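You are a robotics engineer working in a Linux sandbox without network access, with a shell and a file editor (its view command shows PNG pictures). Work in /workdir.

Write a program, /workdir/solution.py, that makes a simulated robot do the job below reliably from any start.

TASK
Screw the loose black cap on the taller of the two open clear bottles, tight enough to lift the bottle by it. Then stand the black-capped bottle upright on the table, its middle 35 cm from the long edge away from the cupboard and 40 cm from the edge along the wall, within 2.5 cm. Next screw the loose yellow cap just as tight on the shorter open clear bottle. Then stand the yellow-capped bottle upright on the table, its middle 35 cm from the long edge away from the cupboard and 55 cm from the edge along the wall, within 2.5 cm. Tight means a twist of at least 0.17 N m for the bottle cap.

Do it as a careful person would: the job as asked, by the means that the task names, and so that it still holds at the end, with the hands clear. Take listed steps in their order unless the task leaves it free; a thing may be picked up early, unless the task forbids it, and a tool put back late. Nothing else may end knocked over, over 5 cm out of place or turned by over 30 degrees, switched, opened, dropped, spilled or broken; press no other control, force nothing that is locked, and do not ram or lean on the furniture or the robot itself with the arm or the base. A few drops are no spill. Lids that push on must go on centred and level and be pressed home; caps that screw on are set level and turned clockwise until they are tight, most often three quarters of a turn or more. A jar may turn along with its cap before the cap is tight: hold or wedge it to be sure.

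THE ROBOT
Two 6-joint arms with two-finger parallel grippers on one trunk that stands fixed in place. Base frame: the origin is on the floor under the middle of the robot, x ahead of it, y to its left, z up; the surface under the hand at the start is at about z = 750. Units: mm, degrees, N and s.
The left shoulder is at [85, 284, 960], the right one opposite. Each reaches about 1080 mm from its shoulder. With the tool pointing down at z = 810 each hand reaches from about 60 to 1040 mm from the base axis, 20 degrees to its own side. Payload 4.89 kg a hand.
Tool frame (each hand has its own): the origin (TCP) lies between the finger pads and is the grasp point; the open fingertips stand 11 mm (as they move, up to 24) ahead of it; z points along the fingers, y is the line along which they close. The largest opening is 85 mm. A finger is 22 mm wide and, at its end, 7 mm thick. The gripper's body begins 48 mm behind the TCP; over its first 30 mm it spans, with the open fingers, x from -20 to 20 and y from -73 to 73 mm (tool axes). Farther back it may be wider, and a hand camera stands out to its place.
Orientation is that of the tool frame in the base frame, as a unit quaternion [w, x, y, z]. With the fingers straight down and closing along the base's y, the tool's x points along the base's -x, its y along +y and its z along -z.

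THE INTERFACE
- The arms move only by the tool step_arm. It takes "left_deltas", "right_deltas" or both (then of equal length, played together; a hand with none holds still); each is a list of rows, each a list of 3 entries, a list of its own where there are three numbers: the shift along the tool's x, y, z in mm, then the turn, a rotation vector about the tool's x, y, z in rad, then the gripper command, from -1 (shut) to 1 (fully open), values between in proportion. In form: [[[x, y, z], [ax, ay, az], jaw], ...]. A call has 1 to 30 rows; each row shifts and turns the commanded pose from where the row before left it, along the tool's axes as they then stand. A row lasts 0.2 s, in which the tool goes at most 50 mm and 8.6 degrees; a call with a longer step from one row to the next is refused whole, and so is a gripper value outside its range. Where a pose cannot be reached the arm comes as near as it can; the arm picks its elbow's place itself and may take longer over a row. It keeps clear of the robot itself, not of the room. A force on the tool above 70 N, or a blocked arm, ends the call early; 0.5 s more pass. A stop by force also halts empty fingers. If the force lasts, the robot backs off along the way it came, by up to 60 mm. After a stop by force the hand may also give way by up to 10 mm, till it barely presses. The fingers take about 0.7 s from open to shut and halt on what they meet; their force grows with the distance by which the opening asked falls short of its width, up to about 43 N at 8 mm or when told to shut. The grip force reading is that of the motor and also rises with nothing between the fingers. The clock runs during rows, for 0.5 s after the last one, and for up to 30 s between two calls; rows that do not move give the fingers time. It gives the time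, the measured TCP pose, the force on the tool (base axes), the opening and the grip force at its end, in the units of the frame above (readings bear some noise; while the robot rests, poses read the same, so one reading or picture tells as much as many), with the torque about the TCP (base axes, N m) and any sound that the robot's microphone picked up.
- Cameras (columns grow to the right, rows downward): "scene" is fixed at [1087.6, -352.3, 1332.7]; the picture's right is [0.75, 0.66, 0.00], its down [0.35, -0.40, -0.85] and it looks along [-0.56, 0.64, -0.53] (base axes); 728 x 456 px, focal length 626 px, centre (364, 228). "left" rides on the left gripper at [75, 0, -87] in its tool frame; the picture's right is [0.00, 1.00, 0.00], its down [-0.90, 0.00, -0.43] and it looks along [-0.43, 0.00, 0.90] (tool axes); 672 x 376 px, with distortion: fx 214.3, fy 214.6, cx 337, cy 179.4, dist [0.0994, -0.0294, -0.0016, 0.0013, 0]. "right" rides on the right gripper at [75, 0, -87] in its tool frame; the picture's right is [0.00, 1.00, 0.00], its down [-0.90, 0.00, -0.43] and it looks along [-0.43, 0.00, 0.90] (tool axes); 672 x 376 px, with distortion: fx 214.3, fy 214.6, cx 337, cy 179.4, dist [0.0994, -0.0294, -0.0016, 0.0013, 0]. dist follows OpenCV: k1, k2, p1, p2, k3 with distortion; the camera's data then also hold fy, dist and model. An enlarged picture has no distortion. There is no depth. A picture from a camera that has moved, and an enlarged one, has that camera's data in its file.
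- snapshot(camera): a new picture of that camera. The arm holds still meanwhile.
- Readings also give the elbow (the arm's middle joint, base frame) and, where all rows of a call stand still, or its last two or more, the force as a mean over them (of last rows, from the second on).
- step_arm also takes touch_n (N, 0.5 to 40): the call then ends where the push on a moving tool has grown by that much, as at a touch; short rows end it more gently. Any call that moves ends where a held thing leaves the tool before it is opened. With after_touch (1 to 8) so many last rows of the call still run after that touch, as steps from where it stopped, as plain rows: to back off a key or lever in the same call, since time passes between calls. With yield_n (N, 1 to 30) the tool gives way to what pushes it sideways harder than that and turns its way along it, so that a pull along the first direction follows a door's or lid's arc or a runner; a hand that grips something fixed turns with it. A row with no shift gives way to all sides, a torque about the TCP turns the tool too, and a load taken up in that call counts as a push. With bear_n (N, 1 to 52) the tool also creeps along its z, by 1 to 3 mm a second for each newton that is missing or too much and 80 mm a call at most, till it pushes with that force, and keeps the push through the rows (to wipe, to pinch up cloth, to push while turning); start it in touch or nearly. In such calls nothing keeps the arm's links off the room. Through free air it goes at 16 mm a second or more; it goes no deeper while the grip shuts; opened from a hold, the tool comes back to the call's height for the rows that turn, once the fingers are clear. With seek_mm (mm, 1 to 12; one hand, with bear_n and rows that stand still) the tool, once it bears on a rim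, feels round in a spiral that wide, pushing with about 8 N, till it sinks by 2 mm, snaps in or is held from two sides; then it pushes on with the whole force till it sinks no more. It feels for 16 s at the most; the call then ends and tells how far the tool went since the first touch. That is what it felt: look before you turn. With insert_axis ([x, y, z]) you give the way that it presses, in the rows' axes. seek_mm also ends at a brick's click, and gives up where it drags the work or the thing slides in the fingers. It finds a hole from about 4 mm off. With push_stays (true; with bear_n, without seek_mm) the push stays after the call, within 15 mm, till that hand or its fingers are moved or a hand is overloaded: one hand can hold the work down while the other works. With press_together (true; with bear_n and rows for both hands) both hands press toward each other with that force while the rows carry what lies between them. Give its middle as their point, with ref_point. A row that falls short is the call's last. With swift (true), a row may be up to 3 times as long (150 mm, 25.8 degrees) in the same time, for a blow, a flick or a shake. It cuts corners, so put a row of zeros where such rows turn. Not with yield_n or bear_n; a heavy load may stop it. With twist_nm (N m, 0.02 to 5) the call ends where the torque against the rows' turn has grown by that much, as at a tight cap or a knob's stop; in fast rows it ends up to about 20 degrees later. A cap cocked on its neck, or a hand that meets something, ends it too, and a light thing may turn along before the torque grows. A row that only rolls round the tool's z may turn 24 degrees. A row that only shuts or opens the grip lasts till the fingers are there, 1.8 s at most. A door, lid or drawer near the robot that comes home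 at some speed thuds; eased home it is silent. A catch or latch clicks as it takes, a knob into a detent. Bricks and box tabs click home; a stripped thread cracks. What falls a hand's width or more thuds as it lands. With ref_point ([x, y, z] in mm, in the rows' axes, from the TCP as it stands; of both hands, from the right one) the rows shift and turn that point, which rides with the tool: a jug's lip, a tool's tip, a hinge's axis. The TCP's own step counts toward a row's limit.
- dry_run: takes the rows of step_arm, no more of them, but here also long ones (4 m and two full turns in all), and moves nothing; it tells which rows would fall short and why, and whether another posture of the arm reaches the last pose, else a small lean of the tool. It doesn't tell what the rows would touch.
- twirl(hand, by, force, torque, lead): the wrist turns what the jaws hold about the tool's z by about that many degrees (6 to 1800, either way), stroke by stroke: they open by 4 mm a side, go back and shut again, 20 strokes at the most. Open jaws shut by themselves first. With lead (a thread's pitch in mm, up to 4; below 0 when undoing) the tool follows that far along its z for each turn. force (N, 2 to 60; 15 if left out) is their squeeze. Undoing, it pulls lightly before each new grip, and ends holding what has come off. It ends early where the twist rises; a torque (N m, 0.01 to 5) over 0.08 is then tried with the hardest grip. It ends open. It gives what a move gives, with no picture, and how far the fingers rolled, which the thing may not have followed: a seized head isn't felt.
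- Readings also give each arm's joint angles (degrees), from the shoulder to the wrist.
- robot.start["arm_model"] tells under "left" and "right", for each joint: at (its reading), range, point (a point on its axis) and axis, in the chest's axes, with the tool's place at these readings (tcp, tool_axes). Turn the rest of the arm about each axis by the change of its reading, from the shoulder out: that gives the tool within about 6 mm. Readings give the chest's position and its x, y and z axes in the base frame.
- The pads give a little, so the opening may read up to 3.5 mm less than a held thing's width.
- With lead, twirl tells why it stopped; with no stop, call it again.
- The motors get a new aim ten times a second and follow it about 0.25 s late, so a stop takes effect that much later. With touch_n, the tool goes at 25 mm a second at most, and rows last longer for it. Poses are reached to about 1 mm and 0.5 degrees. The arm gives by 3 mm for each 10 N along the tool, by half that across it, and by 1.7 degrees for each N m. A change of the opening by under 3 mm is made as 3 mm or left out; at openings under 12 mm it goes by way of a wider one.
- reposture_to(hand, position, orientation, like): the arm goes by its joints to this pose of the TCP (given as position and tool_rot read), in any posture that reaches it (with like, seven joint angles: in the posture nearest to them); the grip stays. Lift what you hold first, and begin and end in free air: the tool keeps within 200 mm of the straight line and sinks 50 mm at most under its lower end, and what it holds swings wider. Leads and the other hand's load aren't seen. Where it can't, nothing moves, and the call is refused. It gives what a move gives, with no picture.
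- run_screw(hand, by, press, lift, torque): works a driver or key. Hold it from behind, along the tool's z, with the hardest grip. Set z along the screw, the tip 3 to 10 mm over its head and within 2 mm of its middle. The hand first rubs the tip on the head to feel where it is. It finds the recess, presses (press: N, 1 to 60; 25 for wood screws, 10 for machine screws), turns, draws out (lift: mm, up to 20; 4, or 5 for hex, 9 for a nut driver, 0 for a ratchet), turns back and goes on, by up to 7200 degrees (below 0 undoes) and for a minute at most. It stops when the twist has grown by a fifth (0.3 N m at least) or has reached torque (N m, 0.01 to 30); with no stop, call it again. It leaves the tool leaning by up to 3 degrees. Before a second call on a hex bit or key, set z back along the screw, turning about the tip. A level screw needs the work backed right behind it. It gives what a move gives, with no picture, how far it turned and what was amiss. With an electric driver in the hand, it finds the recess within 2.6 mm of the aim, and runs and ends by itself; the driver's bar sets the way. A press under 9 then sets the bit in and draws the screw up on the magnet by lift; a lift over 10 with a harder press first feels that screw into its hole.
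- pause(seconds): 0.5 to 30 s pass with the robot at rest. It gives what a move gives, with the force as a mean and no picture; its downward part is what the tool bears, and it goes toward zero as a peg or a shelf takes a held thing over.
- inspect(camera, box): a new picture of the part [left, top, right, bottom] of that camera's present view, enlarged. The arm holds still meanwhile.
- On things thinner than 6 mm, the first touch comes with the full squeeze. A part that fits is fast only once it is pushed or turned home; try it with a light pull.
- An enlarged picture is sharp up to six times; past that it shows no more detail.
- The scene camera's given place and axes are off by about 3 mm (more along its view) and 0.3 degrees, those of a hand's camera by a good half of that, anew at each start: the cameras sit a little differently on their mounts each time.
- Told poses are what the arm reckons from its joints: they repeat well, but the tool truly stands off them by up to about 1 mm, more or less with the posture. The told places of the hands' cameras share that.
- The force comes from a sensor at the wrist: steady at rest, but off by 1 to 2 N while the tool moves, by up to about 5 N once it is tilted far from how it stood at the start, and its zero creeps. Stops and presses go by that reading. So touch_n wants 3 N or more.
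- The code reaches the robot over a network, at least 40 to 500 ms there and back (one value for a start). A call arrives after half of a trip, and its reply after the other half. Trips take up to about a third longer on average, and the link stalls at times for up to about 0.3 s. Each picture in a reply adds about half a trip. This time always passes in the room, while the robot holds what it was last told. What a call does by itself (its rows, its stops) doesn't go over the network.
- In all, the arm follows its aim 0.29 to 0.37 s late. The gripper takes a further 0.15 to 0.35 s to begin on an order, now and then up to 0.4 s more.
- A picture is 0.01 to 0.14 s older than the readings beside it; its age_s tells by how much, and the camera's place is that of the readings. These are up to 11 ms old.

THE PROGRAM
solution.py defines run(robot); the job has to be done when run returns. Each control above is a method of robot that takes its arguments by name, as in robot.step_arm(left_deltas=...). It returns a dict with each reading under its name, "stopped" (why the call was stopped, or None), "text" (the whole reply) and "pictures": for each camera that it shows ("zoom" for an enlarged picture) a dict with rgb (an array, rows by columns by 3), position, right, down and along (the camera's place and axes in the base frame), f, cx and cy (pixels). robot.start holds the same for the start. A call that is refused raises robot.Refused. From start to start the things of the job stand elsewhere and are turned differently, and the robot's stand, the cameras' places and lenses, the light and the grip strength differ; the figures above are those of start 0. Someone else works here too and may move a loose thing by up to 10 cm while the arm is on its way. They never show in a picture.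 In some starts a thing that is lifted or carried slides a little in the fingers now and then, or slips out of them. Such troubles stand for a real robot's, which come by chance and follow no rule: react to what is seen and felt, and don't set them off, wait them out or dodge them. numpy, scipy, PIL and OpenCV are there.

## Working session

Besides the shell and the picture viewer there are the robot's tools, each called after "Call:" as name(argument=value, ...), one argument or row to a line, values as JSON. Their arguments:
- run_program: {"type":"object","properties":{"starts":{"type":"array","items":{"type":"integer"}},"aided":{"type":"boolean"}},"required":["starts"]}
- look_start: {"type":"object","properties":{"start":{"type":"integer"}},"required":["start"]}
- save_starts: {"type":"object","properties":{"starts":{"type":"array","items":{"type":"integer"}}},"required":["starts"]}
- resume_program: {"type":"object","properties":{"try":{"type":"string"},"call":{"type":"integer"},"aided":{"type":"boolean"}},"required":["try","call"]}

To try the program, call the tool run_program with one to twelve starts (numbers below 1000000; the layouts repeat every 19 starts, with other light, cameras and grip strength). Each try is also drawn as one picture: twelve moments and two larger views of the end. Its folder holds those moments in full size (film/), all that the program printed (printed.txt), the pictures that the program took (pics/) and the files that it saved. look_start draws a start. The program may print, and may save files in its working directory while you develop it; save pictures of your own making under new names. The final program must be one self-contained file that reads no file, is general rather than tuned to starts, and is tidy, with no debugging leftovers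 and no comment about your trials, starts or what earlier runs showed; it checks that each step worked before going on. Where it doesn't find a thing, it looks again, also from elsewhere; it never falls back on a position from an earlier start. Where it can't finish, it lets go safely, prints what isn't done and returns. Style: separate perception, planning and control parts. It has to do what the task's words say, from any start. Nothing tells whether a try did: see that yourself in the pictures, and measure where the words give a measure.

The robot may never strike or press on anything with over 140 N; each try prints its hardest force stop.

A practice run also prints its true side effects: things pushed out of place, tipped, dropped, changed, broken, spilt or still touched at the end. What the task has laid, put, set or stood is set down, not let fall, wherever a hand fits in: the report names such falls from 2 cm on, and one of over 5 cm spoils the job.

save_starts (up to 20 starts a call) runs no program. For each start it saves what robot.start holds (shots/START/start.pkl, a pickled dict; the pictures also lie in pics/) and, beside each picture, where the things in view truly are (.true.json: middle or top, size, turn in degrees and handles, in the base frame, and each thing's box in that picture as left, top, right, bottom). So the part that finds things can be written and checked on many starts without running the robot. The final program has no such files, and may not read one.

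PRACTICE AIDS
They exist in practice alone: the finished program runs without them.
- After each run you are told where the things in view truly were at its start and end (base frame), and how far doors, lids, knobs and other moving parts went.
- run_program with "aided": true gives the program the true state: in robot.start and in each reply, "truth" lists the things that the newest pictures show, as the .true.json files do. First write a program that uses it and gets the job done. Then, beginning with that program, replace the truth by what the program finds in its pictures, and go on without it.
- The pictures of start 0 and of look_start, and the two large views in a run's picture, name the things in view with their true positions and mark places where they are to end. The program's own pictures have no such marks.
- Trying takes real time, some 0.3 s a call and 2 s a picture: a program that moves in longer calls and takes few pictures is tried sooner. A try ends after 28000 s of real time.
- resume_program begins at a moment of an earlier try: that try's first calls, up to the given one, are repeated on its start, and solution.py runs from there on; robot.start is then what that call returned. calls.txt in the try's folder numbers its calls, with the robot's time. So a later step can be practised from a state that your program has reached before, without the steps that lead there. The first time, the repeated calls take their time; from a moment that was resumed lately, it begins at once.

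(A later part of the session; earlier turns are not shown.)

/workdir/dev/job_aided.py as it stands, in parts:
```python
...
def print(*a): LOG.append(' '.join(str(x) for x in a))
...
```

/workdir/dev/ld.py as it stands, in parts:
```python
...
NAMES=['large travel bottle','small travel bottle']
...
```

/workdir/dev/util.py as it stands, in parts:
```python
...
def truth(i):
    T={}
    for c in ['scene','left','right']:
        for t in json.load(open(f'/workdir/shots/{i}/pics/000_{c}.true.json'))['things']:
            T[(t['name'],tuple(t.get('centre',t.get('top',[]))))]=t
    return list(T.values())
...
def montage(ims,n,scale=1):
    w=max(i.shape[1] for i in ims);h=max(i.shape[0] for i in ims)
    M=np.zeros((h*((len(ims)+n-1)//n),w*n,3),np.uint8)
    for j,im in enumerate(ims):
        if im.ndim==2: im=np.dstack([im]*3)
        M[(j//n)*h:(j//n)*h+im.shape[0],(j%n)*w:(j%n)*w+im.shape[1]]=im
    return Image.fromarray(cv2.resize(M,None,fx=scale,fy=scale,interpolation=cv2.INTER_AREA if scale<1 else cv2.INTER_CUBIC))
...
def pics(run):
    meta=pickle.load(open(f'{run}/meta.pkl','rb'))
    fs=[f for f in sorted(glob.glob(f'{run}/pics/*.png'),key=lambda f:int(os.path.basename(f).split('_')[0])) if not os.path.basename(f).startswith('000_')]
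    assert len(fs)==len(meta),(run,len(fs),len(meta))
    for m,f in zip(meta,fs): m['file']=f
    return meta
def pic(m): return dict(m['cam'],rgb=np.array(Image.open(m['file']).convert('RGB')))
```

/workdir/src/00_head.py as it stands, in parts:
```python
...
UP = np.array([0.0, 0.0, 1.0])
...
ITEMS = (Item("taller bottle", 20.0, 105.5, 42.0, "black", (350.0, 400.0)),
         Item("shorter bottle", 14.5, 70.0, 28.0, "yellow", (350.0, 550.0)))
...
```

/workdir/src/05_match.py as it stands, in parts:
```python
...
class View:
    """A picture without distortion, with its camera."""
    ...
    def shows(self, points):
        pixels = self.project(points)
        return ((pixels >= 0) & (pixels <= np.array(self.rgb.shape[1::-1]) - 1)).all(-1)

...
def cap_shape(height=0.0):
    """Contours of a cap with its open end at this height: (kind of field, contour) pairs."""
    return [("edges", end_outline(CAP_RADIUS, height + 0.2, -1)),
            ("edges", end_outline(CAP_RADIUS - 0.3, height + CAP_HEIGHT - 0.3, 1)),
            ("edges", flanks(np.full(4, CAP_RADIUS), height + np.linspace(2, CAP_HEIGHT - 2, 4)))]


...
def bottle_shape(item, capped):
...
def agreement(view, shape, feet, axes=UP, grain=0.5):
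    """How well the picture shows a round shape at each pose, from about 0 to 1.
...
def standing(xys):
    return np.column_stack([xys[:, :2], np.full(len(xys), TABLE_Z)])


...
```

```bash
cd /workdir && cat src/10_table.py src/20_plan.py src/30_ctrl.py
```

```text
@dataclass
class Table:
    """The corner of the robot's edge and the wall's edge, and the heading across the table."""
    corner: np.ndarray
    heading: float

    def place(self, distances):
        """The point at these distances from the long edge and from the wall's edge."""
        return self.corner + (distances[0] * direction(self.heading)
                              + distances[1] * direction(self.heading - 90))[:2]

    def margin(self, xy):
        """The distance to the nearer of the two edges."""
        return min((xy - self.corner) @ direction(self.heading + turn)[:2] for turn in (0, -90))

    def spots(self, pitch):
        """A grid over the part of the table where both hands work."""
        return [self.place((across, along)) for across in np.arange(60, 401, pitch)
                for along in np.arange(200, 801, pitch)]


# --------------------------------------------------------------------------------------
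# Planning
# --------------------------------------------------------------------------------------

HOLD_DIP = 20.0             # keeps the holding hand's body off the table
HOLD_BACK = 55.0            # where the holding hand comes down, short of the bottle
STROKE = 80.0               # the turning fingers stay clear of the holding hand's camera
CARRY_LIFT = 7.0
SIDE_POSTURE = (5.0, 45.0, 0.0, 100.0, 35.0, -50.0, -15.0)


class Arm:
    """The kinematics of one arm, from the robot's own model of it."""

    def __init__(self, start, side):
        model = start["arm_model"][side]
        chest = np.array(start["chest position"], float)
        self.rest = np.array(model["at"], float)
        self.limits = np.array(model["range"], float)
        self.points = np.array(model["point"], float) + chest
        self.axes = np.array(model["axis"], float)
        self.tcp = np.array(model["tcp"], float) + chest
        self.tool = np.array(model["tool_axes"], float).T
        self.base = self.points[0]

    def forward(self, angles):
        """The TCP, the tool's axes and the Jacobian at these joint angles."""
        turns = Rotation.from_rotvec(self.axes * np.radians(angles - self.rest)[:, None]).as_matrix()
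        rotation, shift, points, axes = np.eye(3), np.zeros(3), [], []
        for point, axis, turn in zip(self.points, self.axes, turns):
            points.append(rotation @ point + shift)
            axes.append(rotation @ axis)
            shift = shift + rotation @ (point - turn @ point)
            rotation = rotation @ turn
        tcp = rotation @ self.tcp + shift
        jacobian = np.hstack([np.cross(axes, tcp - np.array(points)), 300.0 * np.array(axes)]).T
        return tcp, rotation @ self.tool, jacobian

    def solve(self, position, axes, near):
        """Joint angles for a pose, in the posture of `near`; None if it is no easy pose."""
        angles = np.array(near, float)
        for _ in range(40):
            tcp, tool, jacobian = self.forward(angles)
            error = np.r_[position - tcp, 300.0 * Rotation.from_matrix(axes @ tool.T).as_rotvec()]
            if np.linalg.norm(error) < 0.5:
                inside = (angles > self.limits[:, 0] + 8) & (angles < self.limits[:, 1] - 8)
                wrist = angles[5] * np.sign(near[5])
                easy = np.delete(inside, 2).all() and angles[3] > 26 and 28 < wrist < 152
                return angles if easy else None
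            step = np.degrees(jacobian.T @ np.linalg.solve(jacobian @ jacobian.T + 25 * np.eye(6), error))
            angles += step * min(1.0, 20.0 / np.abs(step).max())
        return None

    def reaches_down(self, position, axes):
        """Whether a pose with the fingers about downward is easy to reach."""
        near = self.rest.copy()
        near[6] += self.axes[6, 2] * wrapped(heading_of(axes[:, 1]) - heading_of(self.tool[:, 1]))
        return self.solve(position, axes, near) is not None


def fingertip(opening):
    """How far the fingertips stand ahead of the TCP; each swings on a 57 mm link."""
    return np.sqrt(57.0 ** 2 - ((opening - 12.6) / 2) ** 2) - 33.0


def hand_spheres(opening):
    """The hand's outline in the tool frame, as rows of x, y, z, radius."""
    tip, half = fingertip(opening), opening / 2
    spheres = [(0, 0, z, 41) for z in (-125, -150, -175, -200)] + [(0, 0, -245, 66)]
    spheres += [(0, y, z, 21) for y in (-24, 0, 24) for z in (-70, -95)]
    spheres += [(-43, y, z, 13) for y in (-8, 8) for z in (-97, -115)]
    spheres += [(80, 0, -104, 22), (55, 0, -118, 14)]
    for side in (-1, 1):
        spheres += [(x, side * (half + 5), tip - z, 7) for x in (-5, 5) for z in (6, 16, 26, 36)]
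        knuckle, elbow = np.array([half + 17, tip - 52]), np.array([55 + opening / 10, -78])
        for y, z in np.linspace(knuckle, elbow, 4):
            spheres.append((0, side * y, z, 16))
    return np.array(spheres, float)


def placed(spheres, position, axes):
    """Spheres of the tool frame in the base frame."""
    return np.column_stack([position + spheres[:, :3] @ axes.T, spheres[:, 3]])


def bottle_columns(item, xy):
    return [(xy[0], xy[1], item.radius, item.height - NECK_HEIGHT),
            (xy[0], xy[1], CAP_RADIUS, item.height + CAP_OVER_RIM)]


@dataclass
class Room:
    """What a hand must keep off: columns on the table (x, y, radius, height) and spheres."""
    columns: list = field(default_factory=list)
    spheres: np.ndarray = field(default_factory=lambda: np.zeros((0, 4)))

    def gaps(self, spheres, shifts):
        """The smallest gap to these spheres, for each of their shifts."""
        shifts = np.atleast_2d(shifts)
        centres, radii = spheres[None, :, :3] + shifts[:, None], spheres[:, 3]
        gap = np.full(len(shifts), 500.0)
        for x, y, radius, height in self.columns:
            beside = np.maximum(np.hypot(centres[..., 0] - x, centres[..., 1] - y) - radius, 0)
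            above = np.maximum(centres[..., 2] - TABLE_Z - height, 0)
            gap = np.minimum(gap, (np.hypot(beside, above) - radii).min(1))
        for other in self.spheres:
            gap = np.minimum(gap, (np.linalg.norm(centres - other[:3], axis=2) - radii - other[3]).min(1))
        return gap

    def gap_along(self, spheres, path):
        """The smallest gap while the spheres are shifted along a polyline."""
        shifts = [np.linspace(a, b, int(np.linalg.norm(b - a) / 12) + 2) for a, b in zip(path, path[1:])]
        return float(self.gaps(spheres, np.vstack(shifts)).min())


@dataclass
class Grip:
    """A way to take a thing: the tool's axes and the TCP, counted from the thing's foot."""
    axes: np.ndarray
    offset: np.ndarray
    opening: float

    def position(self, xy):
        return on_table(xy) + self.offset

    def spheres(self, xy):
        return placed(hand_spheres(self.opening), self.position(xy), self.axes)


def grip_from_above(heading, lean, tip_height, opening=46.0):
    """Takes an upright round thing, the middles of the fingertips at this height."""
    axes = top_axes(heading, lean)
    slant = np.tan(np.radians(lean))
    tips = UP * (tip_height + 6 * abs(slant)) + direction(heading) * 6 * slant
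    return Grip(axes, tips - fingertip(2 * CAP_RADIUS) * axes[:, 2], opening)


def grip_from_side(item, heading):
    offset = UP * item.hold_height - 6.0 * direction(heading)
    return Grip(side_axes(heading, HOLD_DIP), offset, 2 * item.radius + 30.0)


class Planner:
    """Chooses grips, paths and the spot where a bottle is held."""

    def __init__(self, start):
        self.top, self.holder = Arm(start, "left"), Arm(start, "right")

    def grips_from_above(self, places, tip_height, room, leans, headings=range(-120, 121, 15)):
        """The grips that reach all these places and are clear at them, the best first."""
        outward = heading_of(on_table(places[-1]) - self.top.base)
        ranked = []
        for lean in leans:
            for heading in headings:
                grip = grip_from_above(heading, lean, tip_height)
                gap = min(room.gap_along(grip.spheres(xy), [0 * UP, 130 * UP]) for xy in places)
                if gap > 4:
                    cost = lean - 2 * min(gap, 30) + 0.05 * abs(wrapped(heading - outward))
                    ranked.append((cost, len(ranked), grip))
        for _, _, grip in sorted(ranked):
            if all(self.top.reaches_down(grip.position(xy) + lift * UP, grip.axes)
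                   for xy in places for lift in (0, 60)):
                yield grip

    def cap_grip(self, xy, room):
        return next(self.grips_from_above([xy], 3.0, room, (0,)), None)

    def carry(self, item, origin, target, room, table):
        """A grip on the bottle's top and a path for its foot, low over the table."""
        body = np.array([(*on_table((0, 0), z), item.radius + 2)
                         for z in np.arange(CARRY_LIFT, item.height, 12.0)])
        ends = [np.r_[origin[:2], 0.0], np.r_[target[:2], 0.0]]
        vias = [np.r_[xy, 0.0] for xy in table.spots(40.0)]
        vias.sort(key=lambda via: apart(via, origin) + apart(via, target))
        tip_height = item.height - 10.0
        for grip in self.grips_from_above([origin, target], tip_height, room, (0, 10, 20, 30)):
            spheres = np.vstack([body, grip.spheres((0, 0))])
            wanted = min(25.0, room.gaps(spheres, ends).min() - 3.0)
            for path in [ends] + [[ends[0], via, ends[1]] for via in vias[:80]]:
                if (room.gap_along(spheres, path) >= wanted
                        and self.top.reaches_down(grip.position(path[1]), grip.axes)):
                    return grip, path
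        return None

    def hold(self, item, xy, cap_xy, room):
        """The heading from which a bottle at xy can be held and capped, or None."""
        outward = heading_of(on_table(xy) - self.holder.base)
        with_cap = replace(room, columns=room.columns + [(*cap_xy, CAP_RADIUS, CAP_HEIGHT)])
        for heading in outward + np.array([10, 0, 20, -10, 30, -20]):
            grip = grip_from_side(item, heading)
            back = -HOLD_BACK * direction(heading)
            way_in = [back + 140 * UP, back, 0 * UP]
            if room.gap_along(grip.spheres(xy), way_in) < 20:
                continue
            if with_cap.gap_along(grip.spheres(xy), way_in) < 12:
                continue
            if any(self.holder.solve(grip.position(xy) + shift, grip.axes, SIDE_POSTURE) is None
                   for shift in way_in):
                continue
            turning = [grip_from_above(heading + side * STROKE / 2, 0, item.height - 10) for side in (-1, 0, 1)]
            if not all(room.gaps(g.spheres(xy), 0 * UP)[0] > 12
                       and self.top.reaches_down(g.position(xy) + 60 * UP, g.axes) for g in turning):
                continue
            busy = Room(room.columns + bottle_columns(item, xy), grip.spheres(xy))
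            pick = self.cap_grip(cap_xy, busy)
            if pick and busy.gap_along(pick.spheres(cap_xy), [0 * UP, 130 * UP]) > 20:
                return float(heading)
        return None

    def work_spot(self, item, xy, cap_xy, room, table):
        """The nearest free spot to which the bottle can be carried to be held and capped."""
        with_cap = replace(room, columns=room.columns + [(*cap_xy, CAP_RADIUS, CAP_HEIGHT)])
        foot = np.array([(*on_table((0, 0)), item.radius)])
        for spot in sorted(table.spots(30.0), key=lambda s: apart(s, xy)):
            near = [spot + 12 * direction(a)[:2] for a in (0, 120, 240)]
            if (apart(spot, xy) > 30 and table.margin(spot) > 130
                    and with_cap.gaps(foot, np.r_[spot, 0])[0] > 50
                    and all(self.hold(item, s, cap_xy, room) is not None for s in near)
                    and self.carry(item, xy, spot, with_cap, table)):
                return spot
        return None


# --------------------------------------------------------------------------------------
# Control
# --------------------------------------------------------------------------------------

class Link:
    """The robot's controls, with the newest readings."""

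    def __init__(self, robot):
        self.robot = robot
        self.readings = robot.start

    def act(self, control, **arguments):
        try:
            self.readings = getattr(self.robot, control)(**arguments)
        except self.robot.Refused as refusal:
            raise Setback(f"{control} was refused: {refusal}") from refusal
        return self.readings


class Hand:
    """Moves and readings of one hand, in the base frame."""

    def __init__(self, link, side):
        self.link, self.side = link, side
        self.jaw = 1.0

    def reading(self, name):
        return np.array(self.link.readings[f"{self.side}_{name}"], float)

    @property
    def position(self):
        return self.reading("position")

    @property
    def axes(self):
        return Rotation.from_quat(np.roll(self.reading("tool_rot"), -1)).as_matrix()

    @property
    def width(self):
        return float(self.reading("gripper_width"))

    def holds(self, diameter):
        return self.jaw == -1 and diameter - 4.5 < self.width < diameter + 2.5

    def play(self, steps, **options):
        """Plays (shift, turn) steps; tells whether they were stopped early."""
        rows = [[[float(v) for v in shift], [float(v) for v in turn], self.jaw] for shift, turn in steps]
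        for first in range(0, len(rows), 30):
            if self.link.act("step_arm", **{f"{self.side}_deltas": rows[first:first + 30]}, **options)["stopped"]:
                return True
        return False

    def steps_to(self, position, axes, stride):
        start, way = self.axes, position - self.position
        turn = Rotation.from_matrix(start.T @ axes).as_rotvec()
        count = int(max(np.linalg.norm(way) / stride, np.degrees(np.linalg.norm(turn)) / 8)) + 1
        return [((start @ Rotation.from_rotvec(turn * k / count).as_matrix()).T @ way / count, turn / count)
                for k in range(count)]

    def move(self, position, axes=None, stride=40.0):
        """Goes straight to a pose through free air."""
        axes = self.axes if axes is None else axes
        for _ in range(2):
            if self.play(self.steps_to(position, axes, stride)):
                raise Setback(f"the {self.side} hand was stopped on its way")
            if np.linalg.norm(position - self.position) < 2.5:
                return
        raise Setback(f"the {self.side} hand did not get where it was sent")

    def feel(self, position, axes, force=4.0, stride=3.0):
        """Goes slowly toward a pose; tells whether something was touched on the way."""
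        return self.play(self.steps_to(position, axes, stride), touch_n=force)

    def set_opening(self, opening):
        """The opening for the moves to come."""
        self.jaw = float(np.clip(opening / 42.5 - 1, -1, 1))

    def open_to(self, opening):
        self.set_opening(opening)
        self.play([(0 * UP, 0 * UP)])

    def shut(self):
        self.open_to(0.0)

    def twist(self):
        """The torque that works against a clockwise turn, at rest."""
        return float(np.mean([self.link.act("pause", seconds=0.5)[f"{self.side}_torque"][2] for _ in range(2)]))
```

```bash
cd /workdir && cat dev/job_aided.py dev/util.py dev/ld.py
```

```text
import pickle,builtins
LOG=[]
def print(*a): LOG.append(' '.join(str(x) for x in a))
np.set_printoptions(precision=1,suppress=True)
class Rec:
    def __init__(s,robot):
        s.robot=robot; s.Refused=robot.Refused; s.start=robot.start; s.meta=[]; s.n=0; s.last=robot.start; s.tag=''
    def __getattr__(s,name):
        def f(**k):
            r=getattr(s.robot,name)(**k); s.n+=1
            if 'left_position' in r:
                s.last=r
                ex=[l for l in r['text'].split('\n') if not l.startswith(('left_','right_','chest','time_s','left joints','right joints')) and 'as much as was asked' not in l and 'amount asked' not in l and 'sank and bears' not in l]
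                if ex: print('  !',s.n,r['time_s'],name,ex,r['left_position'],r['left_gripper_width'],r['right_gripper_width'])
            for c,p in r.get('pictures',{}).items():
                s.meta.append(dict(n=s.n,tag=s.tag,camera=k['camera'],kind=c,cam={a:b for a,b in p.items() if a!='rgb'},truth=r.get('truth'),read={a:b for a,b in s.last.items() if a.startswith(('left','right','time'))}))
            return r
        return f
class Job:
    def __init__(s,rec):
        s.rec=rec; s.link=Link(rec); s.L=Hand(s.link,'left'); s.R=Hand(s.link,'right'); s.P=Planner(rec.start)
        s.bot={}; s.cap={}; s.capped=set(); s.full={}
    def pic(s,cam,tag,at=None,zoom=3):
        s.rec.tag=tag
        if at is None: r=s.rec.snapshot(camera=cam)
        else:
            if isinstance(at,list): box=at
            else:
                if cam=='scene': c=s.rec.start['pictures']['scene']; W,Hh=728,456
                else:
                    h=s.L if cam=='left' else s.R; A=h.axes; c=dict(s.rec.start['pictures'][cam]); W,Hh=672,376
                    c.update(position=h.position+A@[75,0,-87],right=A[:,1],down=A@[-.9026,0,-.4305],along=A@[-.4305,0,.9026])
                d=at-c['position']; u=c['cx']+c['f']*(d@c['right'])/(d@c['along']); v=c['cy']+c['f']*(d@c['down'])/(d@c['along'])
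                w,hh=W/zoom,Hh/zoom; u=np.clip(u-w/2,0,W-w); v=np.clip(v-hh/2,0,Hh-hh); box=[int(u),int(v),int(u+w),int(v+hh)]
            r=s.rec.inspect(camera=cam,box=box)
        for t in r['truth']:
            if 'centre' not in t: continue
            c=np.array(t['centre'])
            key=None
            if t['name']=='large travel bottle': key=('b',0)
            if t['name']=='small travel bottle': key=('b',1)
            if t['name']=='bottle cap' and s.cap and not (c[1]<-250 and c[2]>825):
                key=('c',int(np.argmin([np.linalg.norm(s.full[('c',k)][0]-c) for k in (0,1)])))
            if key:
                old=s.full.get(key); s.full[key]=(c,t['tilt'])
                (s.bot if key[0]=='b' else s.cap)[key[1]]=c[:2].astype(float)
        return r
    def fresh(s,k): s.pic('scene','fresh',s.L.position-20*UP,4)
    def state(s,tag,k):
        h=s.L; rel=lambda key:(np.round(h.axes.T@(s.full[key][0]-h.position),1).tolist(),s.full[key][1])
        print(s.rec.n,tag,'t',s.link.readings['time_s'],'bottle',s.full[('b',k)],'cap',s.full[('c',k)],'rel',rel(('b',k)),rel(('c',k)),'w',h.width,s.R.width)
    def survey(s):
        L,R=s.L,s.R
        L.move(np.array([520,340,1020.]),top_axes(-15,15))
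        p=np.array([540,-280,980.]); A=side_axes(50,40); q=s.P.holder.solve(p,A,SIDE_POSTURE)
        s.link.act('reposture_to',hand='right',position=p.tolist(),orientation=np.roll(Rotation.from_matrix(A).as_quat(),1).tolist(),like=q.tolist())
        T=s.pic('left','survey')['truth']+s.pic('right','survey')['truth']+s.pic('scene','survey')['truth']
        caps=sorted({tuple(t['centre']) for t in T if t['name']=='bottle cap' and t['centre'][2]<770},key=lambda c:-c[1])
        for k in (0,1): s.cap[k]=np.array(caps[k][:2]); s.full[('c',k)]=(np.array(caps[k]),0)
        s.table=Table(s.cap[0]+[-120,370],0.)
        for cam in ('left','right'):
            for box in ([40,20,376,208],[296,20,632,208]): s.pic(cam,'survey',box)
        L.move(np.array([560,60,1000.]),top_axes(10,20)); s.pic('left','survey')
        for box in ([40,20,376,208],[296,20,632,208]): s.pic('left','survey',box)
    def room(s,k,bottle=False,cap=False):
        cols=bottle_columns(ITEMS[1-k],s.bot[1-k])+[(*s.table.place((360,800)),23,35)]
        if 1-k not in s.capped: cols.append((*s.cap[1-k],12,16))
        if bottle: cols+=bottle_columns(ITEMS[k],s.bot[k])
        if cap and k not in s.capped: cols.append((*s.cap[k],12,16))
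        return Room(cols)
    def over(s,p,A,z=200):
        L=s.L; z=max(TABLE_Z+z,p[2])
        if L.position[2]<z-3: L.move(np.r_[L.position[:2],z])
        L.move(np.r_[p[:2],z],A); L.move(p,A)
    def look(s,d,k,h,grip,tag,up):
        for _ in range(3):
            xy=d[k].copy(); s.over(grip.position(xy)+up*UP,grip.axes); s.pic('left',tag); s.pic('left',tag,on_table(xy,h),2.5)
            if apart(xy,d[k])<4: return
            print(s.rec.n,'MOVED',tag,xy,d[k])
    def carry(s,k,to):
        L=s.L; item=ITEMS[k]
        grip,path=s.P.carry(item,s.bot[k],to,s.room(k,cap=True),s.table); L.set_opening(grip.opening)
        s.look(s.bot,k,item.height*.6,grip,'bottle',40)
        grip,path=s.P.carry(item,s.bot[k],to,s.room(k,cap=True),s.table)
        p=grip.position(s.bot[k]); L.move(p+22*UP,grip.axes)
        if L.feel(p,grip.axes): print('touched')
        L.shut(); s.pic('left','gripped',on_table(s.bot[k],item.height*.8),2); s.state('gripped',k)
        L.move(p+CARRY_LIFT*UP,grip.axes,3)
        for v in path[1:]: L.move(grip.position(v)+CARRY_LIFT*UP,grip.axes,14)
        s.pic('left','carried',on_table(to,item.height*.8),2); s.state('carried',k)
        t=L.feel(grip.position(to)-6*UP,grip.axes,3.5,1.5); print('  down',t,L.position-grip.position(to))
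        L.open_to(L.width+8); L.open_to(46); L.move(L.position+50*UP,None,12); s.pic('left','placed',on_table(to,item.height*.6),2); s.state('placed',k)
    def capit(s,k):
        L,R=s.L,s.R; item=ITEMS[k]
        H=s.P.hold(item,s.bot[k],s.cap[k],s.room(k))
        if H is None:
            s.carry(k,s.P.work_spot(item,s.bot[k],s.cap[k],s.room(k),s.table)); H=s.P.hold(item,s.bot[k],s.cap[k],s.room(k))
        L.move(np.r_[L.position[:2],1000.]); L.move(np.r_[s.bot[k]+[-30,170],1020.],top_axes(0))
        g=grip_from_side(item,H); R.set_opening(g.opening); back=-HOLD_BACK*direction(H)
        xy=s.bot[k].copy()
        R.move(g.position(xy)+back+150*UP,g.axes); R.move(g.position(xy)+back+20*UP,g.axes,25); R.move(g.position(xy)+back,g.axes,8)
        s.pic('right','hold'); s.pic('right','hold',on_table(xy,item.height/2),1.8)
        if apart(xy,s.bot[k])>4:
            print('MOVED hold',xy,s.bot[k]); R.move(R.position+170*UP); return s.capit(k)
        R.move(g.position(xy),g.axes,10); R.shut()
        A=top_axes(H+STROKE/2); L.set_opening(46)
        rim=on_table(xy,item.height)
        s.over(rim+70*UP,A,230); s.pic('left','neck',rim,4); s.pic('right','held'); s.state('held',k)
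        pick=s.P.cap_grip(s.cap[k],Room(s.room(k,bottle=True).columns,g.spheres(xy)))
        s.look(s.cap,k,8,pick,'cap',120)
        pick=s.P.cap_grip(s.cap[k],Room(s.room(k,bottle=True).columns,g.spheres(xy)))
        p=pick.position(s.cap[k]); L.move(p+25*UP,pick.axes,25); s.pic('left','cap low',on_table(s.cap[k],8),4)
        if L.feel(pick.position(s.cap[k]),pick.axes): print('touched')
        L.shut(); s.pic('left','cap gripped',on_table(s.cap[k],8),4); s.state('cap gripped',k)
        rim=on_table(s.bot[k],item.height); h=pick.offset[2]
        s.over(rim+(h+35)*UP,A,item.height+h+50); s.pic('left','cap over',L.position-35*UP,3); s.fresh(k); s.state('cap over',k)
        L.move(rim+(h+6)*UP,A,8); s.pic('right','cap near'); s.state('cap near',k)
        t=L.feel(rim+(h-14)*UP,A,4,2); print('  touch',t,L.position-rim-h*UP)
        if L.position[2]-rim[2]-h>-6:
            L.play([(0*UP,0*UP)]*3,bear_n=6,seek_mm=4); print('  seek',L.position-rim-h*UP)
        s.pic('right','seated'); s.state('seated',k)
        c=L.position; zero=L.twist(); total=0; hd=lambda:heading_of(L.axes[:,1])
        for st in range(10):
            h0=hd(); stop=L.play([(UP*(THREAD_PITCH*4/360+.03),UP*np.radians(4))]*int(STROKE/4),twist_nm=.15)
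            tw=L.twist()-zero; log=[round(tw,2)]
            if tw>.1 or stop:
                for j in range(15):
                    if tw>.33: break
                    L.play([(0*UP,UP*np.radians(2))]); tw=L.twist()-zero; log.append(round(tw,2))
            total+=wrapped(h0-hd()); print('  stroke',round(total),stop,log,L.position-c,L.reading('wrist_force'))
            L.open_to(32)
            if tw>.33: break
            L.move(c,A); L.shut(); zero=L.twist()
        s.capped.add(k)
        L.open_to(46); L.move(L.position+60*UP,None,15); s.pic('left','capped',rim,4); s.pic('right','capped')
        L.move(np.r_[L.position[:2],1000.]); L.move(np.r_[s.bot[k]+[-30,170],1020.],top_axes(0))
        R.open_to(g.opening); R.move(g.position(xy)+back,g.axes,12); s.pic('right','released'); s.state('released',k)
        R.move(R.position+170*UP); R.move(np.array([540,-280,980.]),side_axes(50,40))
def run(robot):
    rec=Rec(robot); J=Job(rec)
    try:
        J.survey()
        for k in (0,1):
            J.capit(k); J.carry(k,J.table.place(ITEMS[k].place))
    except Setback as e:
        print('SETBACK',e); rec.pause(seconds=2)
        for c in ('left','right','scene'): r=J.pic(c,'setback')
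        J.state('setback',k); print(r['truth'][:4])
    finally:
        open('log.txt','w').write('\n'.join(LOG)+'\n'); builtins.print([l[:90] for l in LOG if 'MOVED' in l or 'SETBACK' in l])
        pickle.dump(rec.meta,open('meta.pkl','wb'))
import pickle, json, numpy as np, cv2
from PIL import Image, ImageDraw
def load(i): return pickle.load(open(f'/workdir/shots/{i}/start.pkl','rb'))
def truth(i):
    T={}
    for c in ['scene','left','right']:
        for t in json.load(open(f'/workdir/shots/{i}/pics/000_{c}.true.json'))['things']:
            T[(t['name'],tuple(t.get('centre',t.get('top',[]))))]=t
    return list(T.values())
def proj(p,X):
    X=np.asarray(X,float)-p['position']
    x=X@p['right']; y=X@p['down']; z=X@p['along']
    x=x/z;y=y/z
    if 'dist' in p:
        k1,k2,p1,p2,k3=p['dist']; r2=x*x+y*y; s=1+k1*r2+k2*r2*r2+k3*r2**3
        x,y=x*s+2*p1*x*y+p2*(r2+2*x*x), y*s+p1*(r2+2*y*y)+2*p2*x*y
    return np.stack([p['cx']+p['f']*x,p['cy']+p.get('fy',p['f'])*y],-1)
def ortho(p,x0,x1,y0,y1,z=750,res=1.0):
    X,Y=np.meshgrid(np.arange(x0,x1,res),np.arange(y0,y1,res),indexing='ij')
    uv=proj(p,np.stack([X,Y,0*X+z],-1)).astype(np.float32)
    return cv2.remap(p['rgb'],uv[...,0],uv[...,1],cv2.INTER_LINEAR)
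def montage(ims,n,scale=1):
    w=max(i.shape[1] for i in ims);h=max(i.shape[0] for i in ims)
    M=np.zeros((h*((len(ims)+n-1)//n),w*n,3),np.uint8)
    for j,im in enumerate(ims):
        if im.ndim==2: im=np.dstack([im]*3)
        M[(j//n)*h:(j//n)*h+im.shape[0],(j%n)*w:(j%n)*w+im.shape[1]]=im
    return Image.fromarray(cv2.resize(M,None,fx=scale,fy=scale,interpolation=cv2.INTER_AREA if scale<1 else cv2.INTER_CUBIC))
import glob,os
def pics(run):
    meta=pickle.load(open(f'{run}/meta.pkl','rb'))
    fs=[f for f in sorted(glob.glob(f'{run}/pics/*.png'),key=lambda f:int(os.path.basename(f).split('_')[0])) if not os.path.basename(f).startswith('000_')]
    assert len(fs)==len(meta),(run,len(fs),len(meta))
    for m,f in zip(meta,fs): m['file']=f
    return meta
def pic(m): return dict(m['cam'],rgb=np.array(Image.open(m['file']).convert('RGB')))
import sys,time,glob; sys.path.insert(0,'/workdir/dev')
from util import *
exec(''.join(open(f).read() for f in sorted(glob.glob('/workdir/src/[0-2]*.py'))))
np.set_printoptions(precision=2,suppress=True,linewidth=200)
def tfind(m,name,near=None):
    c=[np.array(t['centre']) for t in m['truth'] if t['name']==name]
    if near is not None: c.sort(key=lambda x:np.linalg.norm(x-near))
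    return c[0] if c else None
NAMES=['large travel bottle','small travel bottle']
def draw(view,shape,foot,axis=UP,im=None,col=(0,255,0)):
    im=np.ascontiguousarray(np.clip(view.rgb*1.5,0,255).astype(np.uint8)) if im is None else im
    sight=view.position-foot; up=np.array([[sight@axis]]); tw=sight-up[0,0]*axis; away=np.array([[np.linalg.norm(tw)]]); tw=tw/away[0,0]
    fr=np.array([tw,np.cross(axis,tw),axis])
    for kind,c in shape:
        p,n,u=c(away,up); px=view.project(foot+np.stack(p,-1)[0]@fr)[np.asarray(u[0],bool)]
        for a in px:
            if abs(a).max()<5000: cv2.circle(im,(int(round(a[0])),int(round(a[1]))),1,col,-1)
    return im
```

View /workdir/start0/pics/000_scene.png

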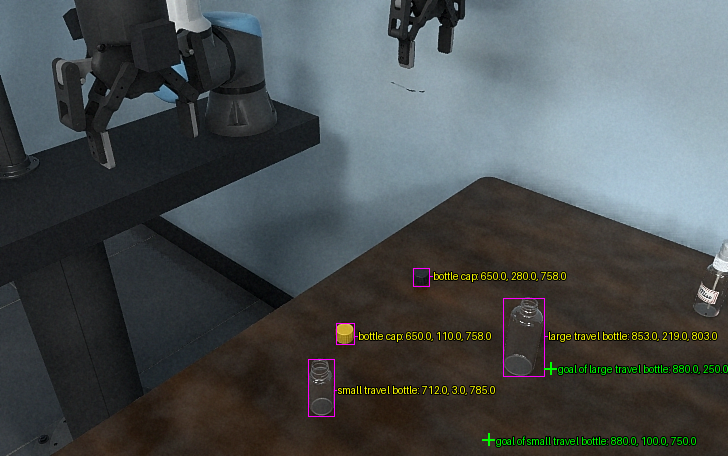

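```bash
cd /workdir && cat > dev/v_survey.py <<'EOF'
import sys; sys.path.insert(0,'dev')
from util import *
ms=pics(sys.argv[1])
for m in ms: print(m['n'],m['tag'],m['camera'],m['kind'],round(m['cam']['f']),end=' | ')
montage([pic(m)['rgb'] for m in ms if m['tag']=='survey'],3,0.9).save('dev/a.png')
EOF
python3 dev/v_survey.py runs/007_start3; cat shots/3/pics/000_scene.true.json | head -c 3000
```

```text
3 survey left left 214 | 4 survey right right 214 | 5 survey scene scene 626 | 6 survey left zoom 449 | 7 survey left zoom 449 | 8 survey right zoom 449 | 9 survey right zoom 449 | 11 survey left left 214 | 12 survey left zoom 449 | 13 survey left zoom 449 | 16 bottle left left 214 | 17 bottle left zoom 547 | 21 gripped left zoom 439 | 24 carried left zoom 439 | 29 placed left zoom 440 | 35 hold right right 214 | 36 hold right zoom 398 | 41 neck left zoom 866 | 42 held right right 214 | 46 cap left left 214 | 47 cap left zoom 549 | 49 cap low left zoom 866 | 52 cap gripped left zoom 870 | 56 cap over left zoom 655 | 57 fresh scene zoom 2506 | 59 cap near right right 214 | 61 seated right right 214 | 123 capped left zoom 866 | 124 capped right right 214 | 129 released right right 214 | 134 bottle left left 214 | 135 bottle left zoom 544 | 139 gripped left zoom 439 | 142 carried left zoom 439 | 147 placed left zoom 439 | 151 bottle left left 214 | 152 bottle left zoom 548 | 156 gripped left zoom 439 | 159 carried left zoom 439 | 164 placed left zoom 440 | 170 hold right right 214 | 171 hold right zoom 398 | 176 neck left zoom 866 | 177 held right right 214 | 181 cap left left 214 | 182 cap left zoom 546 | 184 cap low left zoom 866 | 187 cap gripped left zoom 870 | 191 cap over left zoom 655 | 192 fresh scene zoom 2506 | 194 cap near right right 214 | 196 seated right right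 214 | 261 capped left zoom 866 | 262 capped right right 214 | 267 released right right 214 | 272 bottle left left 214 | 273 bottle left zoom 548 | 277 gripped left zoom 439 | 280 carried left zoom 439 | 285 placed left zoom 440 | {"time_s": 0.0, "things": [{"name": "large travel bottle", "centre": [701.0, 175.0, 803.0], "size": [40.0, 40.0, 106.0], "yaw": 23.0, "tilt": 0, "foot_top_z": [750.0, 855.0], "box": [398, 245, 420, 289]}, {"name": "table top", "top": [1000.0, -25.0, 750.0], "size": [890.0, 1210.0], "yaw": 0.0}, {"name": "small travel bottle", "centre": [829.0, -73.0, 785.0], "size": [29.0, 29.0, 70.0], "yaw": 151.0, "tilt": 0, "foot_top_z": [750.0, 820.0], "box": [334, 367, 352, 401]}, {"name": "bottle cap", "centre": [650.0, 230.0, 758.0], "size": [24.0, 24.0, 16.0], "yaw": 0.0, "tilt": 0, "foot_top_z": [750.0, 766.0], "box": [407, 246, 419, 259]}, {"name": "jar lid", "centre": [890.0, -200.0, 779.0], "size": [45.0, 44.0, 12.0], "yaw": 0.0, "tilt": 0, "foot_top_z": [773.0, 785.0], "box": [284, 442, 313, 456]}, {"name": "bottle cap", "centre": [650.0, 60.0, 758.0], "size": [24.0, 24.0, 16.0], "yaw": 0.0, "tilt": 0, "foot_top_z": [750.0, 766.0], "box": [340, 284, 352, 298]}, {"name": "bottle cap", "centre": [900.0, -330.0, 831.0], "size": [24.0, 24.0, 16.0], "yaw": -85.0, "tilt": 0, "foot_top_z": [823.0, 839.0]}, {"name": "travel jar", "centre": [890.0, -200.0, 766.0], "size": [43.0, 43.0, 32.0], "yaw": 0.0, "tilt": 0, "foot_top_z": [750.0, 782.0]}, {"name": "medium travel bottle", "centre": [900.0, -330.0, 793.0], "size": [36.0, 36.0, 86.0], "yaw": -85.0, "tilt": 0, "foot_top_z": [750.0, 836.0]}, {"name": "bottle cap", "centre": [990.0, -335.0, 831.0], "size": [24.0, 24.0, 16.0], "yaw": -95.0, "tilt": 0, "foot_top_z": [823.0, 839.0]}]}
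```

View /workdir/dev/a.png

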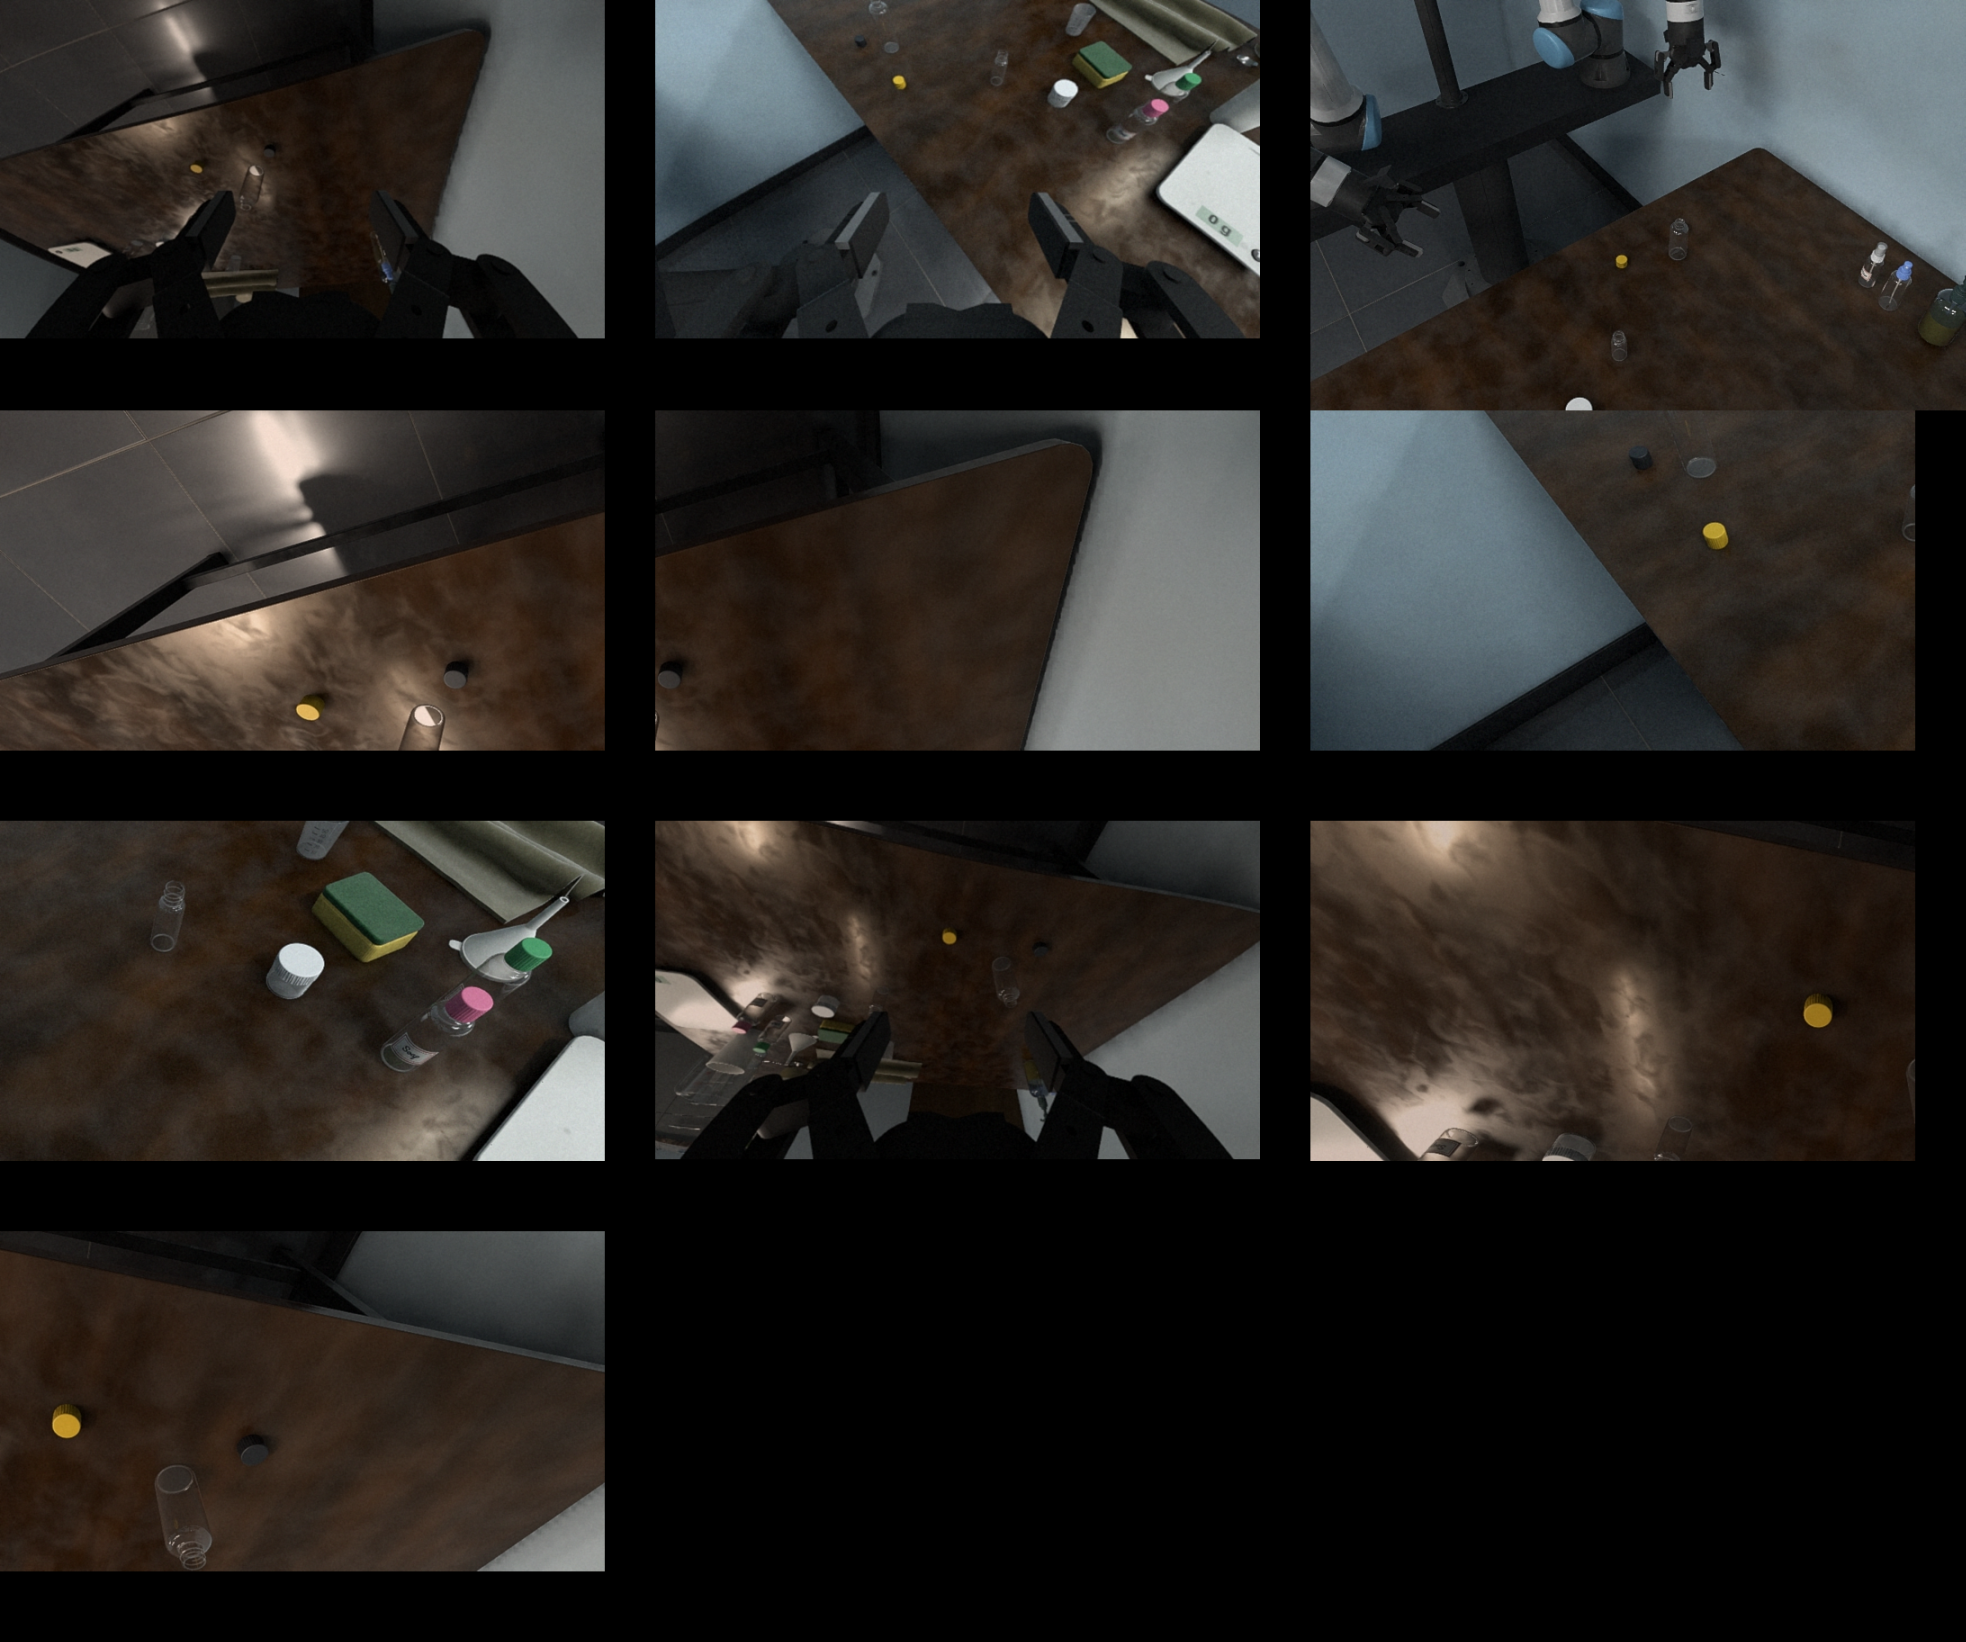

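```bash
cd /workdir && cat > dev/t_survey0.py <<'EOF'
from ld import *
for run in sorted(glob.glob('/workdir/runs/00[67]_*')):
    ms=[m for m in pics(run) if m['tag']=='survey']
    st=int(run.split('start')[1]); T=truth(st)
    if run.endswith('start3'): print([(m['cam']['cx'],m['cam']['cy'],np.round(m['cam']['along'],2).tolist()) for m in ms])
    allT=[t for m in ms for t in m['truth']]
    top=[t for t in allT if t['name']=='table top'][0]['top']; corner=np.array(top[:2])+[-470,625]
    g=lambda n:[np.array(t['centre'][:2]) for t in allT if t['name']==n][0]
    tg=[('L',bottle_shape(ITEMS[0],False),[g(NAMES[0])],106),('S',bottle_shape(ITEMS[1],False),[g(NAMES[1])],70),('c',cap_shape(),[corner+[120,-370],corner+[120,-540]],16)]
    X,Y=np.meshgrid(np.arange(20,520,2.5),np.arange(-900,-100,2.5),indexing='ij'); G=np.stack([X.ravel(),Y.ravel()],1)+corner
    print(run)
    t0=time.time()
    for nm,sh,tr,h in tg:
        out=[]
        for m in ms:
            v=View(pic(m)); F=standing(G); ok=v.shows(F)&v.shows(F+h*UP)
            sc=np.zeros(len(G)); sc[ok]=agreement(v,sh,F[ok],grain=1.0)
            near=[np.linalg.norm(G-t,axis=1)<9 for t in tr]; far=np.all([np.linalg.norm(G-t,axis=1)>25 for t in tr],0)
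            out.append('/'.join('%2d'%(100*sc[n].max()) if ok[n].any() else '--' for n in near)+'(%2d)'%(100*sc[far].max()))
        print('  ',nm,' '.join(out))
    print('  ',round(time.time()-t0,1),[m['camera'][0]+m['kind'][0] for m in ms])
EOF
cd dev && python3 t_survey0.py
```

```text
/workdir/runs/006_start1
   L 19(22) --(26) 19(16) --(11) --( 9) --(12) --(15) 42(22) --(14) --(12)
   S 16(24) 36(27) 42(21) --(17) --(14) 36(23) 35(20) 35(28)  0(17) --(20)
   c 67/77(45) 79/88(51) 50/67(47) 77/80(31)  6/--(36) 85/87(63) --/--(63) 78/78(48) --/63(37) 72/61(50)
   6.5 ['ll', 'rr', 'ss', 'lz', 'lz', 'rz', 'rz', 'll', 'lz', 'lz']
/workdir/runs/006_start2
   L 31(19)  0(25) 35(17) --(11) --( 8) --(17) --(15) 35(19) --( 9) 54(14)
   S 15(29) 52(25) 41(31) --(19) --(13) 63(22) 61(15) 28(21) 38(19) --(18)
   c 64/75(47) 73/87(56) 78/80(57) 70/73(34) 67/--(33) 74/86(61) --/--(61) 74/80(54) --/73(38) 73/72(45)
   6.0 ['ll', 'rr', 'ss', 'lz', 'lz', 'rz', 'rz', 'll', 'lz', 'lz']
/workdir/runs/007_start0
   L 21(20) --(27) 47(14) --(10) --(11) --(18) --(15) 38(26) --(12) --(14)
   S 25(26) 34(23) 43(20) --(16) --(14) 52(14) 50(16) 46(27) 49(20) --(15)
   c 70/77(55) 75/89(56) 65/82(47) 69/78(43) 70/--(43) 74/85(64) --/--(65) 80/79(50) --/66(48) 78/65(33)
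   6.0 ['ll', 'rr', 'ss', 'lz', 'lz', 'rz', 'rz', 'll', 'lz', 'lz']
/workdir/runs/007_start10
   L 17(21) 19(26) 44(19) --(10) --( 9) --(13) --(12) 43(22) --(12) --(15)
   S  4(25) 31(22) 40(21) --(20) --(23) 51(13) 48(14) 45(23)  6(19)  7(19)
   c 64/75(58) 76/89(49) 79/87(59) 67/70(39) 67/--(43) 79/83(57) --/--(55) 75/82(52) --/74(38) 75/71(45)
   6.3 ['ll', 'rr', 'ss', 'lz', 'lz', 'rz', 'rz', 'll', 'lz', 'lz']
/workdir/runs/007_start13
   L 22(17) 23(27) 40(16) --( 8) --( 7) --(19) --(17) 35(23) --(12) --(10)
   S 15(22) 37(29) 43(20) --(15) --(15) 41(16) 43(19) 20(19) 27(13) --(16)
   c 64/77(43) 78/89(56) 79/91(47) 70/77(32) 60/--(32) 88/92(64) --/--(62) 75/80(46) --/87(39) 71/87(43)
   6.1 ['ll', 'rr', 'ss', 'lz', 'lz', 'rz', 'rz', 'll', 'lz', 'lz']
[(337.0, 179.4, [0.62, -0.17, -0.76]), (337.0, 179.4, [0.27, 0.32, -0.91]), (364.0, 228.0, [-0.57, 0.42, -0.7]), (584.6, 317.9, [0.62, -0.17, -0.76]), (94.6, 317.9, [0.62, -0.17, -0.76]), (584.6, 317.9, [0.27, 0.32, -0.91]), (94.6, 317.9, [0.27, 0.32, -0.91]), (337.0, 179.4, [0.7, 0.13, -0.7]), (584.6, 317.9, [0.7, 0.12, -0.7]), (94.6, 317.9, [0.7, 0.12, -0.7])]
/workdir/runs/007_start3
   L 22(20) 21(23) 34(20) --( 8) --( 9) --(15) --(12) 33(20) --(12) 46(12)
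   S 16(26) 41(17) 43(22) --(19) --(17) --(17) 40(17) 17(20) --(15) --(17)
   c 64/73(52) 75/84(44) 31/88(61) 67/74(31) 68/--(37) 81/82(27) --/--(55) 73/82(48) --/83(38) 78/85(44)
   6.4 ['ll', 'rr', 'ss', 'lz', 'lz', 'rz', 'rz', 'll', 'lz', 'lz']
/workdir/runs/007_start4
   L 29(19) --(24) 43(13) --( 8) --( 7) --(11) --(13) 35(24) --(10) --( 9)
   S 20(23) 23(24) 39(19) --(16) --(12) --(14) --(14) 30(26) --(16) --(16)
   c 72/79(48) 78/90(50) 86/83(47) 73/77(43) 72/--(43) 84/86(41) --/--(38) 72/82(56) --/86(33) 77/84(26)
   5.8 ['ll', 'rr', 'ss', 'lz', 'lz', 'rz', 'rz', 'll', 'lz', 'lz']
/workdir/runs/007_start5
   L 26(23) 24(28) 23(17) --(10) --( 9) --(17) --(17) 30(19) --(11) 40(13)
   S 26(24) 37(24) 41(21) --(19) --(10) 42(17) 44(14) 35(23) 46(19) --(15)
   c 62/76(43) 77/89(52) 70/89(54) 66/77(30) 21/--(33) 79/83(56) --/--(56) 74/79(43) --/79(45) 68/80(41)
   6.5 ['ll', 'rr', 'ss', 'lz', 'lz', 'rz', 'rz', 'll', 'lz', 'lz']
/workdir/runs/007_start7
   L 13(21)  4(25) 50(20) --( 9) --( 7) --(13) --(13) 43(24) --( 9) --( 9)
   S 11(24) 33(24) 38(24) --(15) --(12) 38(17) 36(15) 42(29) 15(15) --(13)
   c 68/76(51) 73/89(53) 62/82(49) 66/79(28) 59/--(29) 75/85(58) --/--(53) 77/79(46) --/80(38) 72/79(41)
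   6.2 ['ll', 'rr', 'ss', 'lz', 'lz', 'rz', 'rz', 'll', 'lz', 'lz']
/workdir/runs/007_start8
   L 15(25) --(23) 41(21) --( 7) --( 8) --(11) --(14) 36(25) --( 9) --( 8)
   S 14(25) 44(26) 45(22) --(13) --(12) 41(17) 44(16) 22(23) 26(15) --(18)
   c 66/72(56) 77/87(49) 86/86(59) 70/66(36) 70/--(37) 86/88(38) --/49(50) 73/81(44) --/77(36) 81/77(36)
   6.1 ['ll', 'rr', 'ss', 'lz', 'lz', 'rz', 'rz', 'll', 'lz', 'lz']
```

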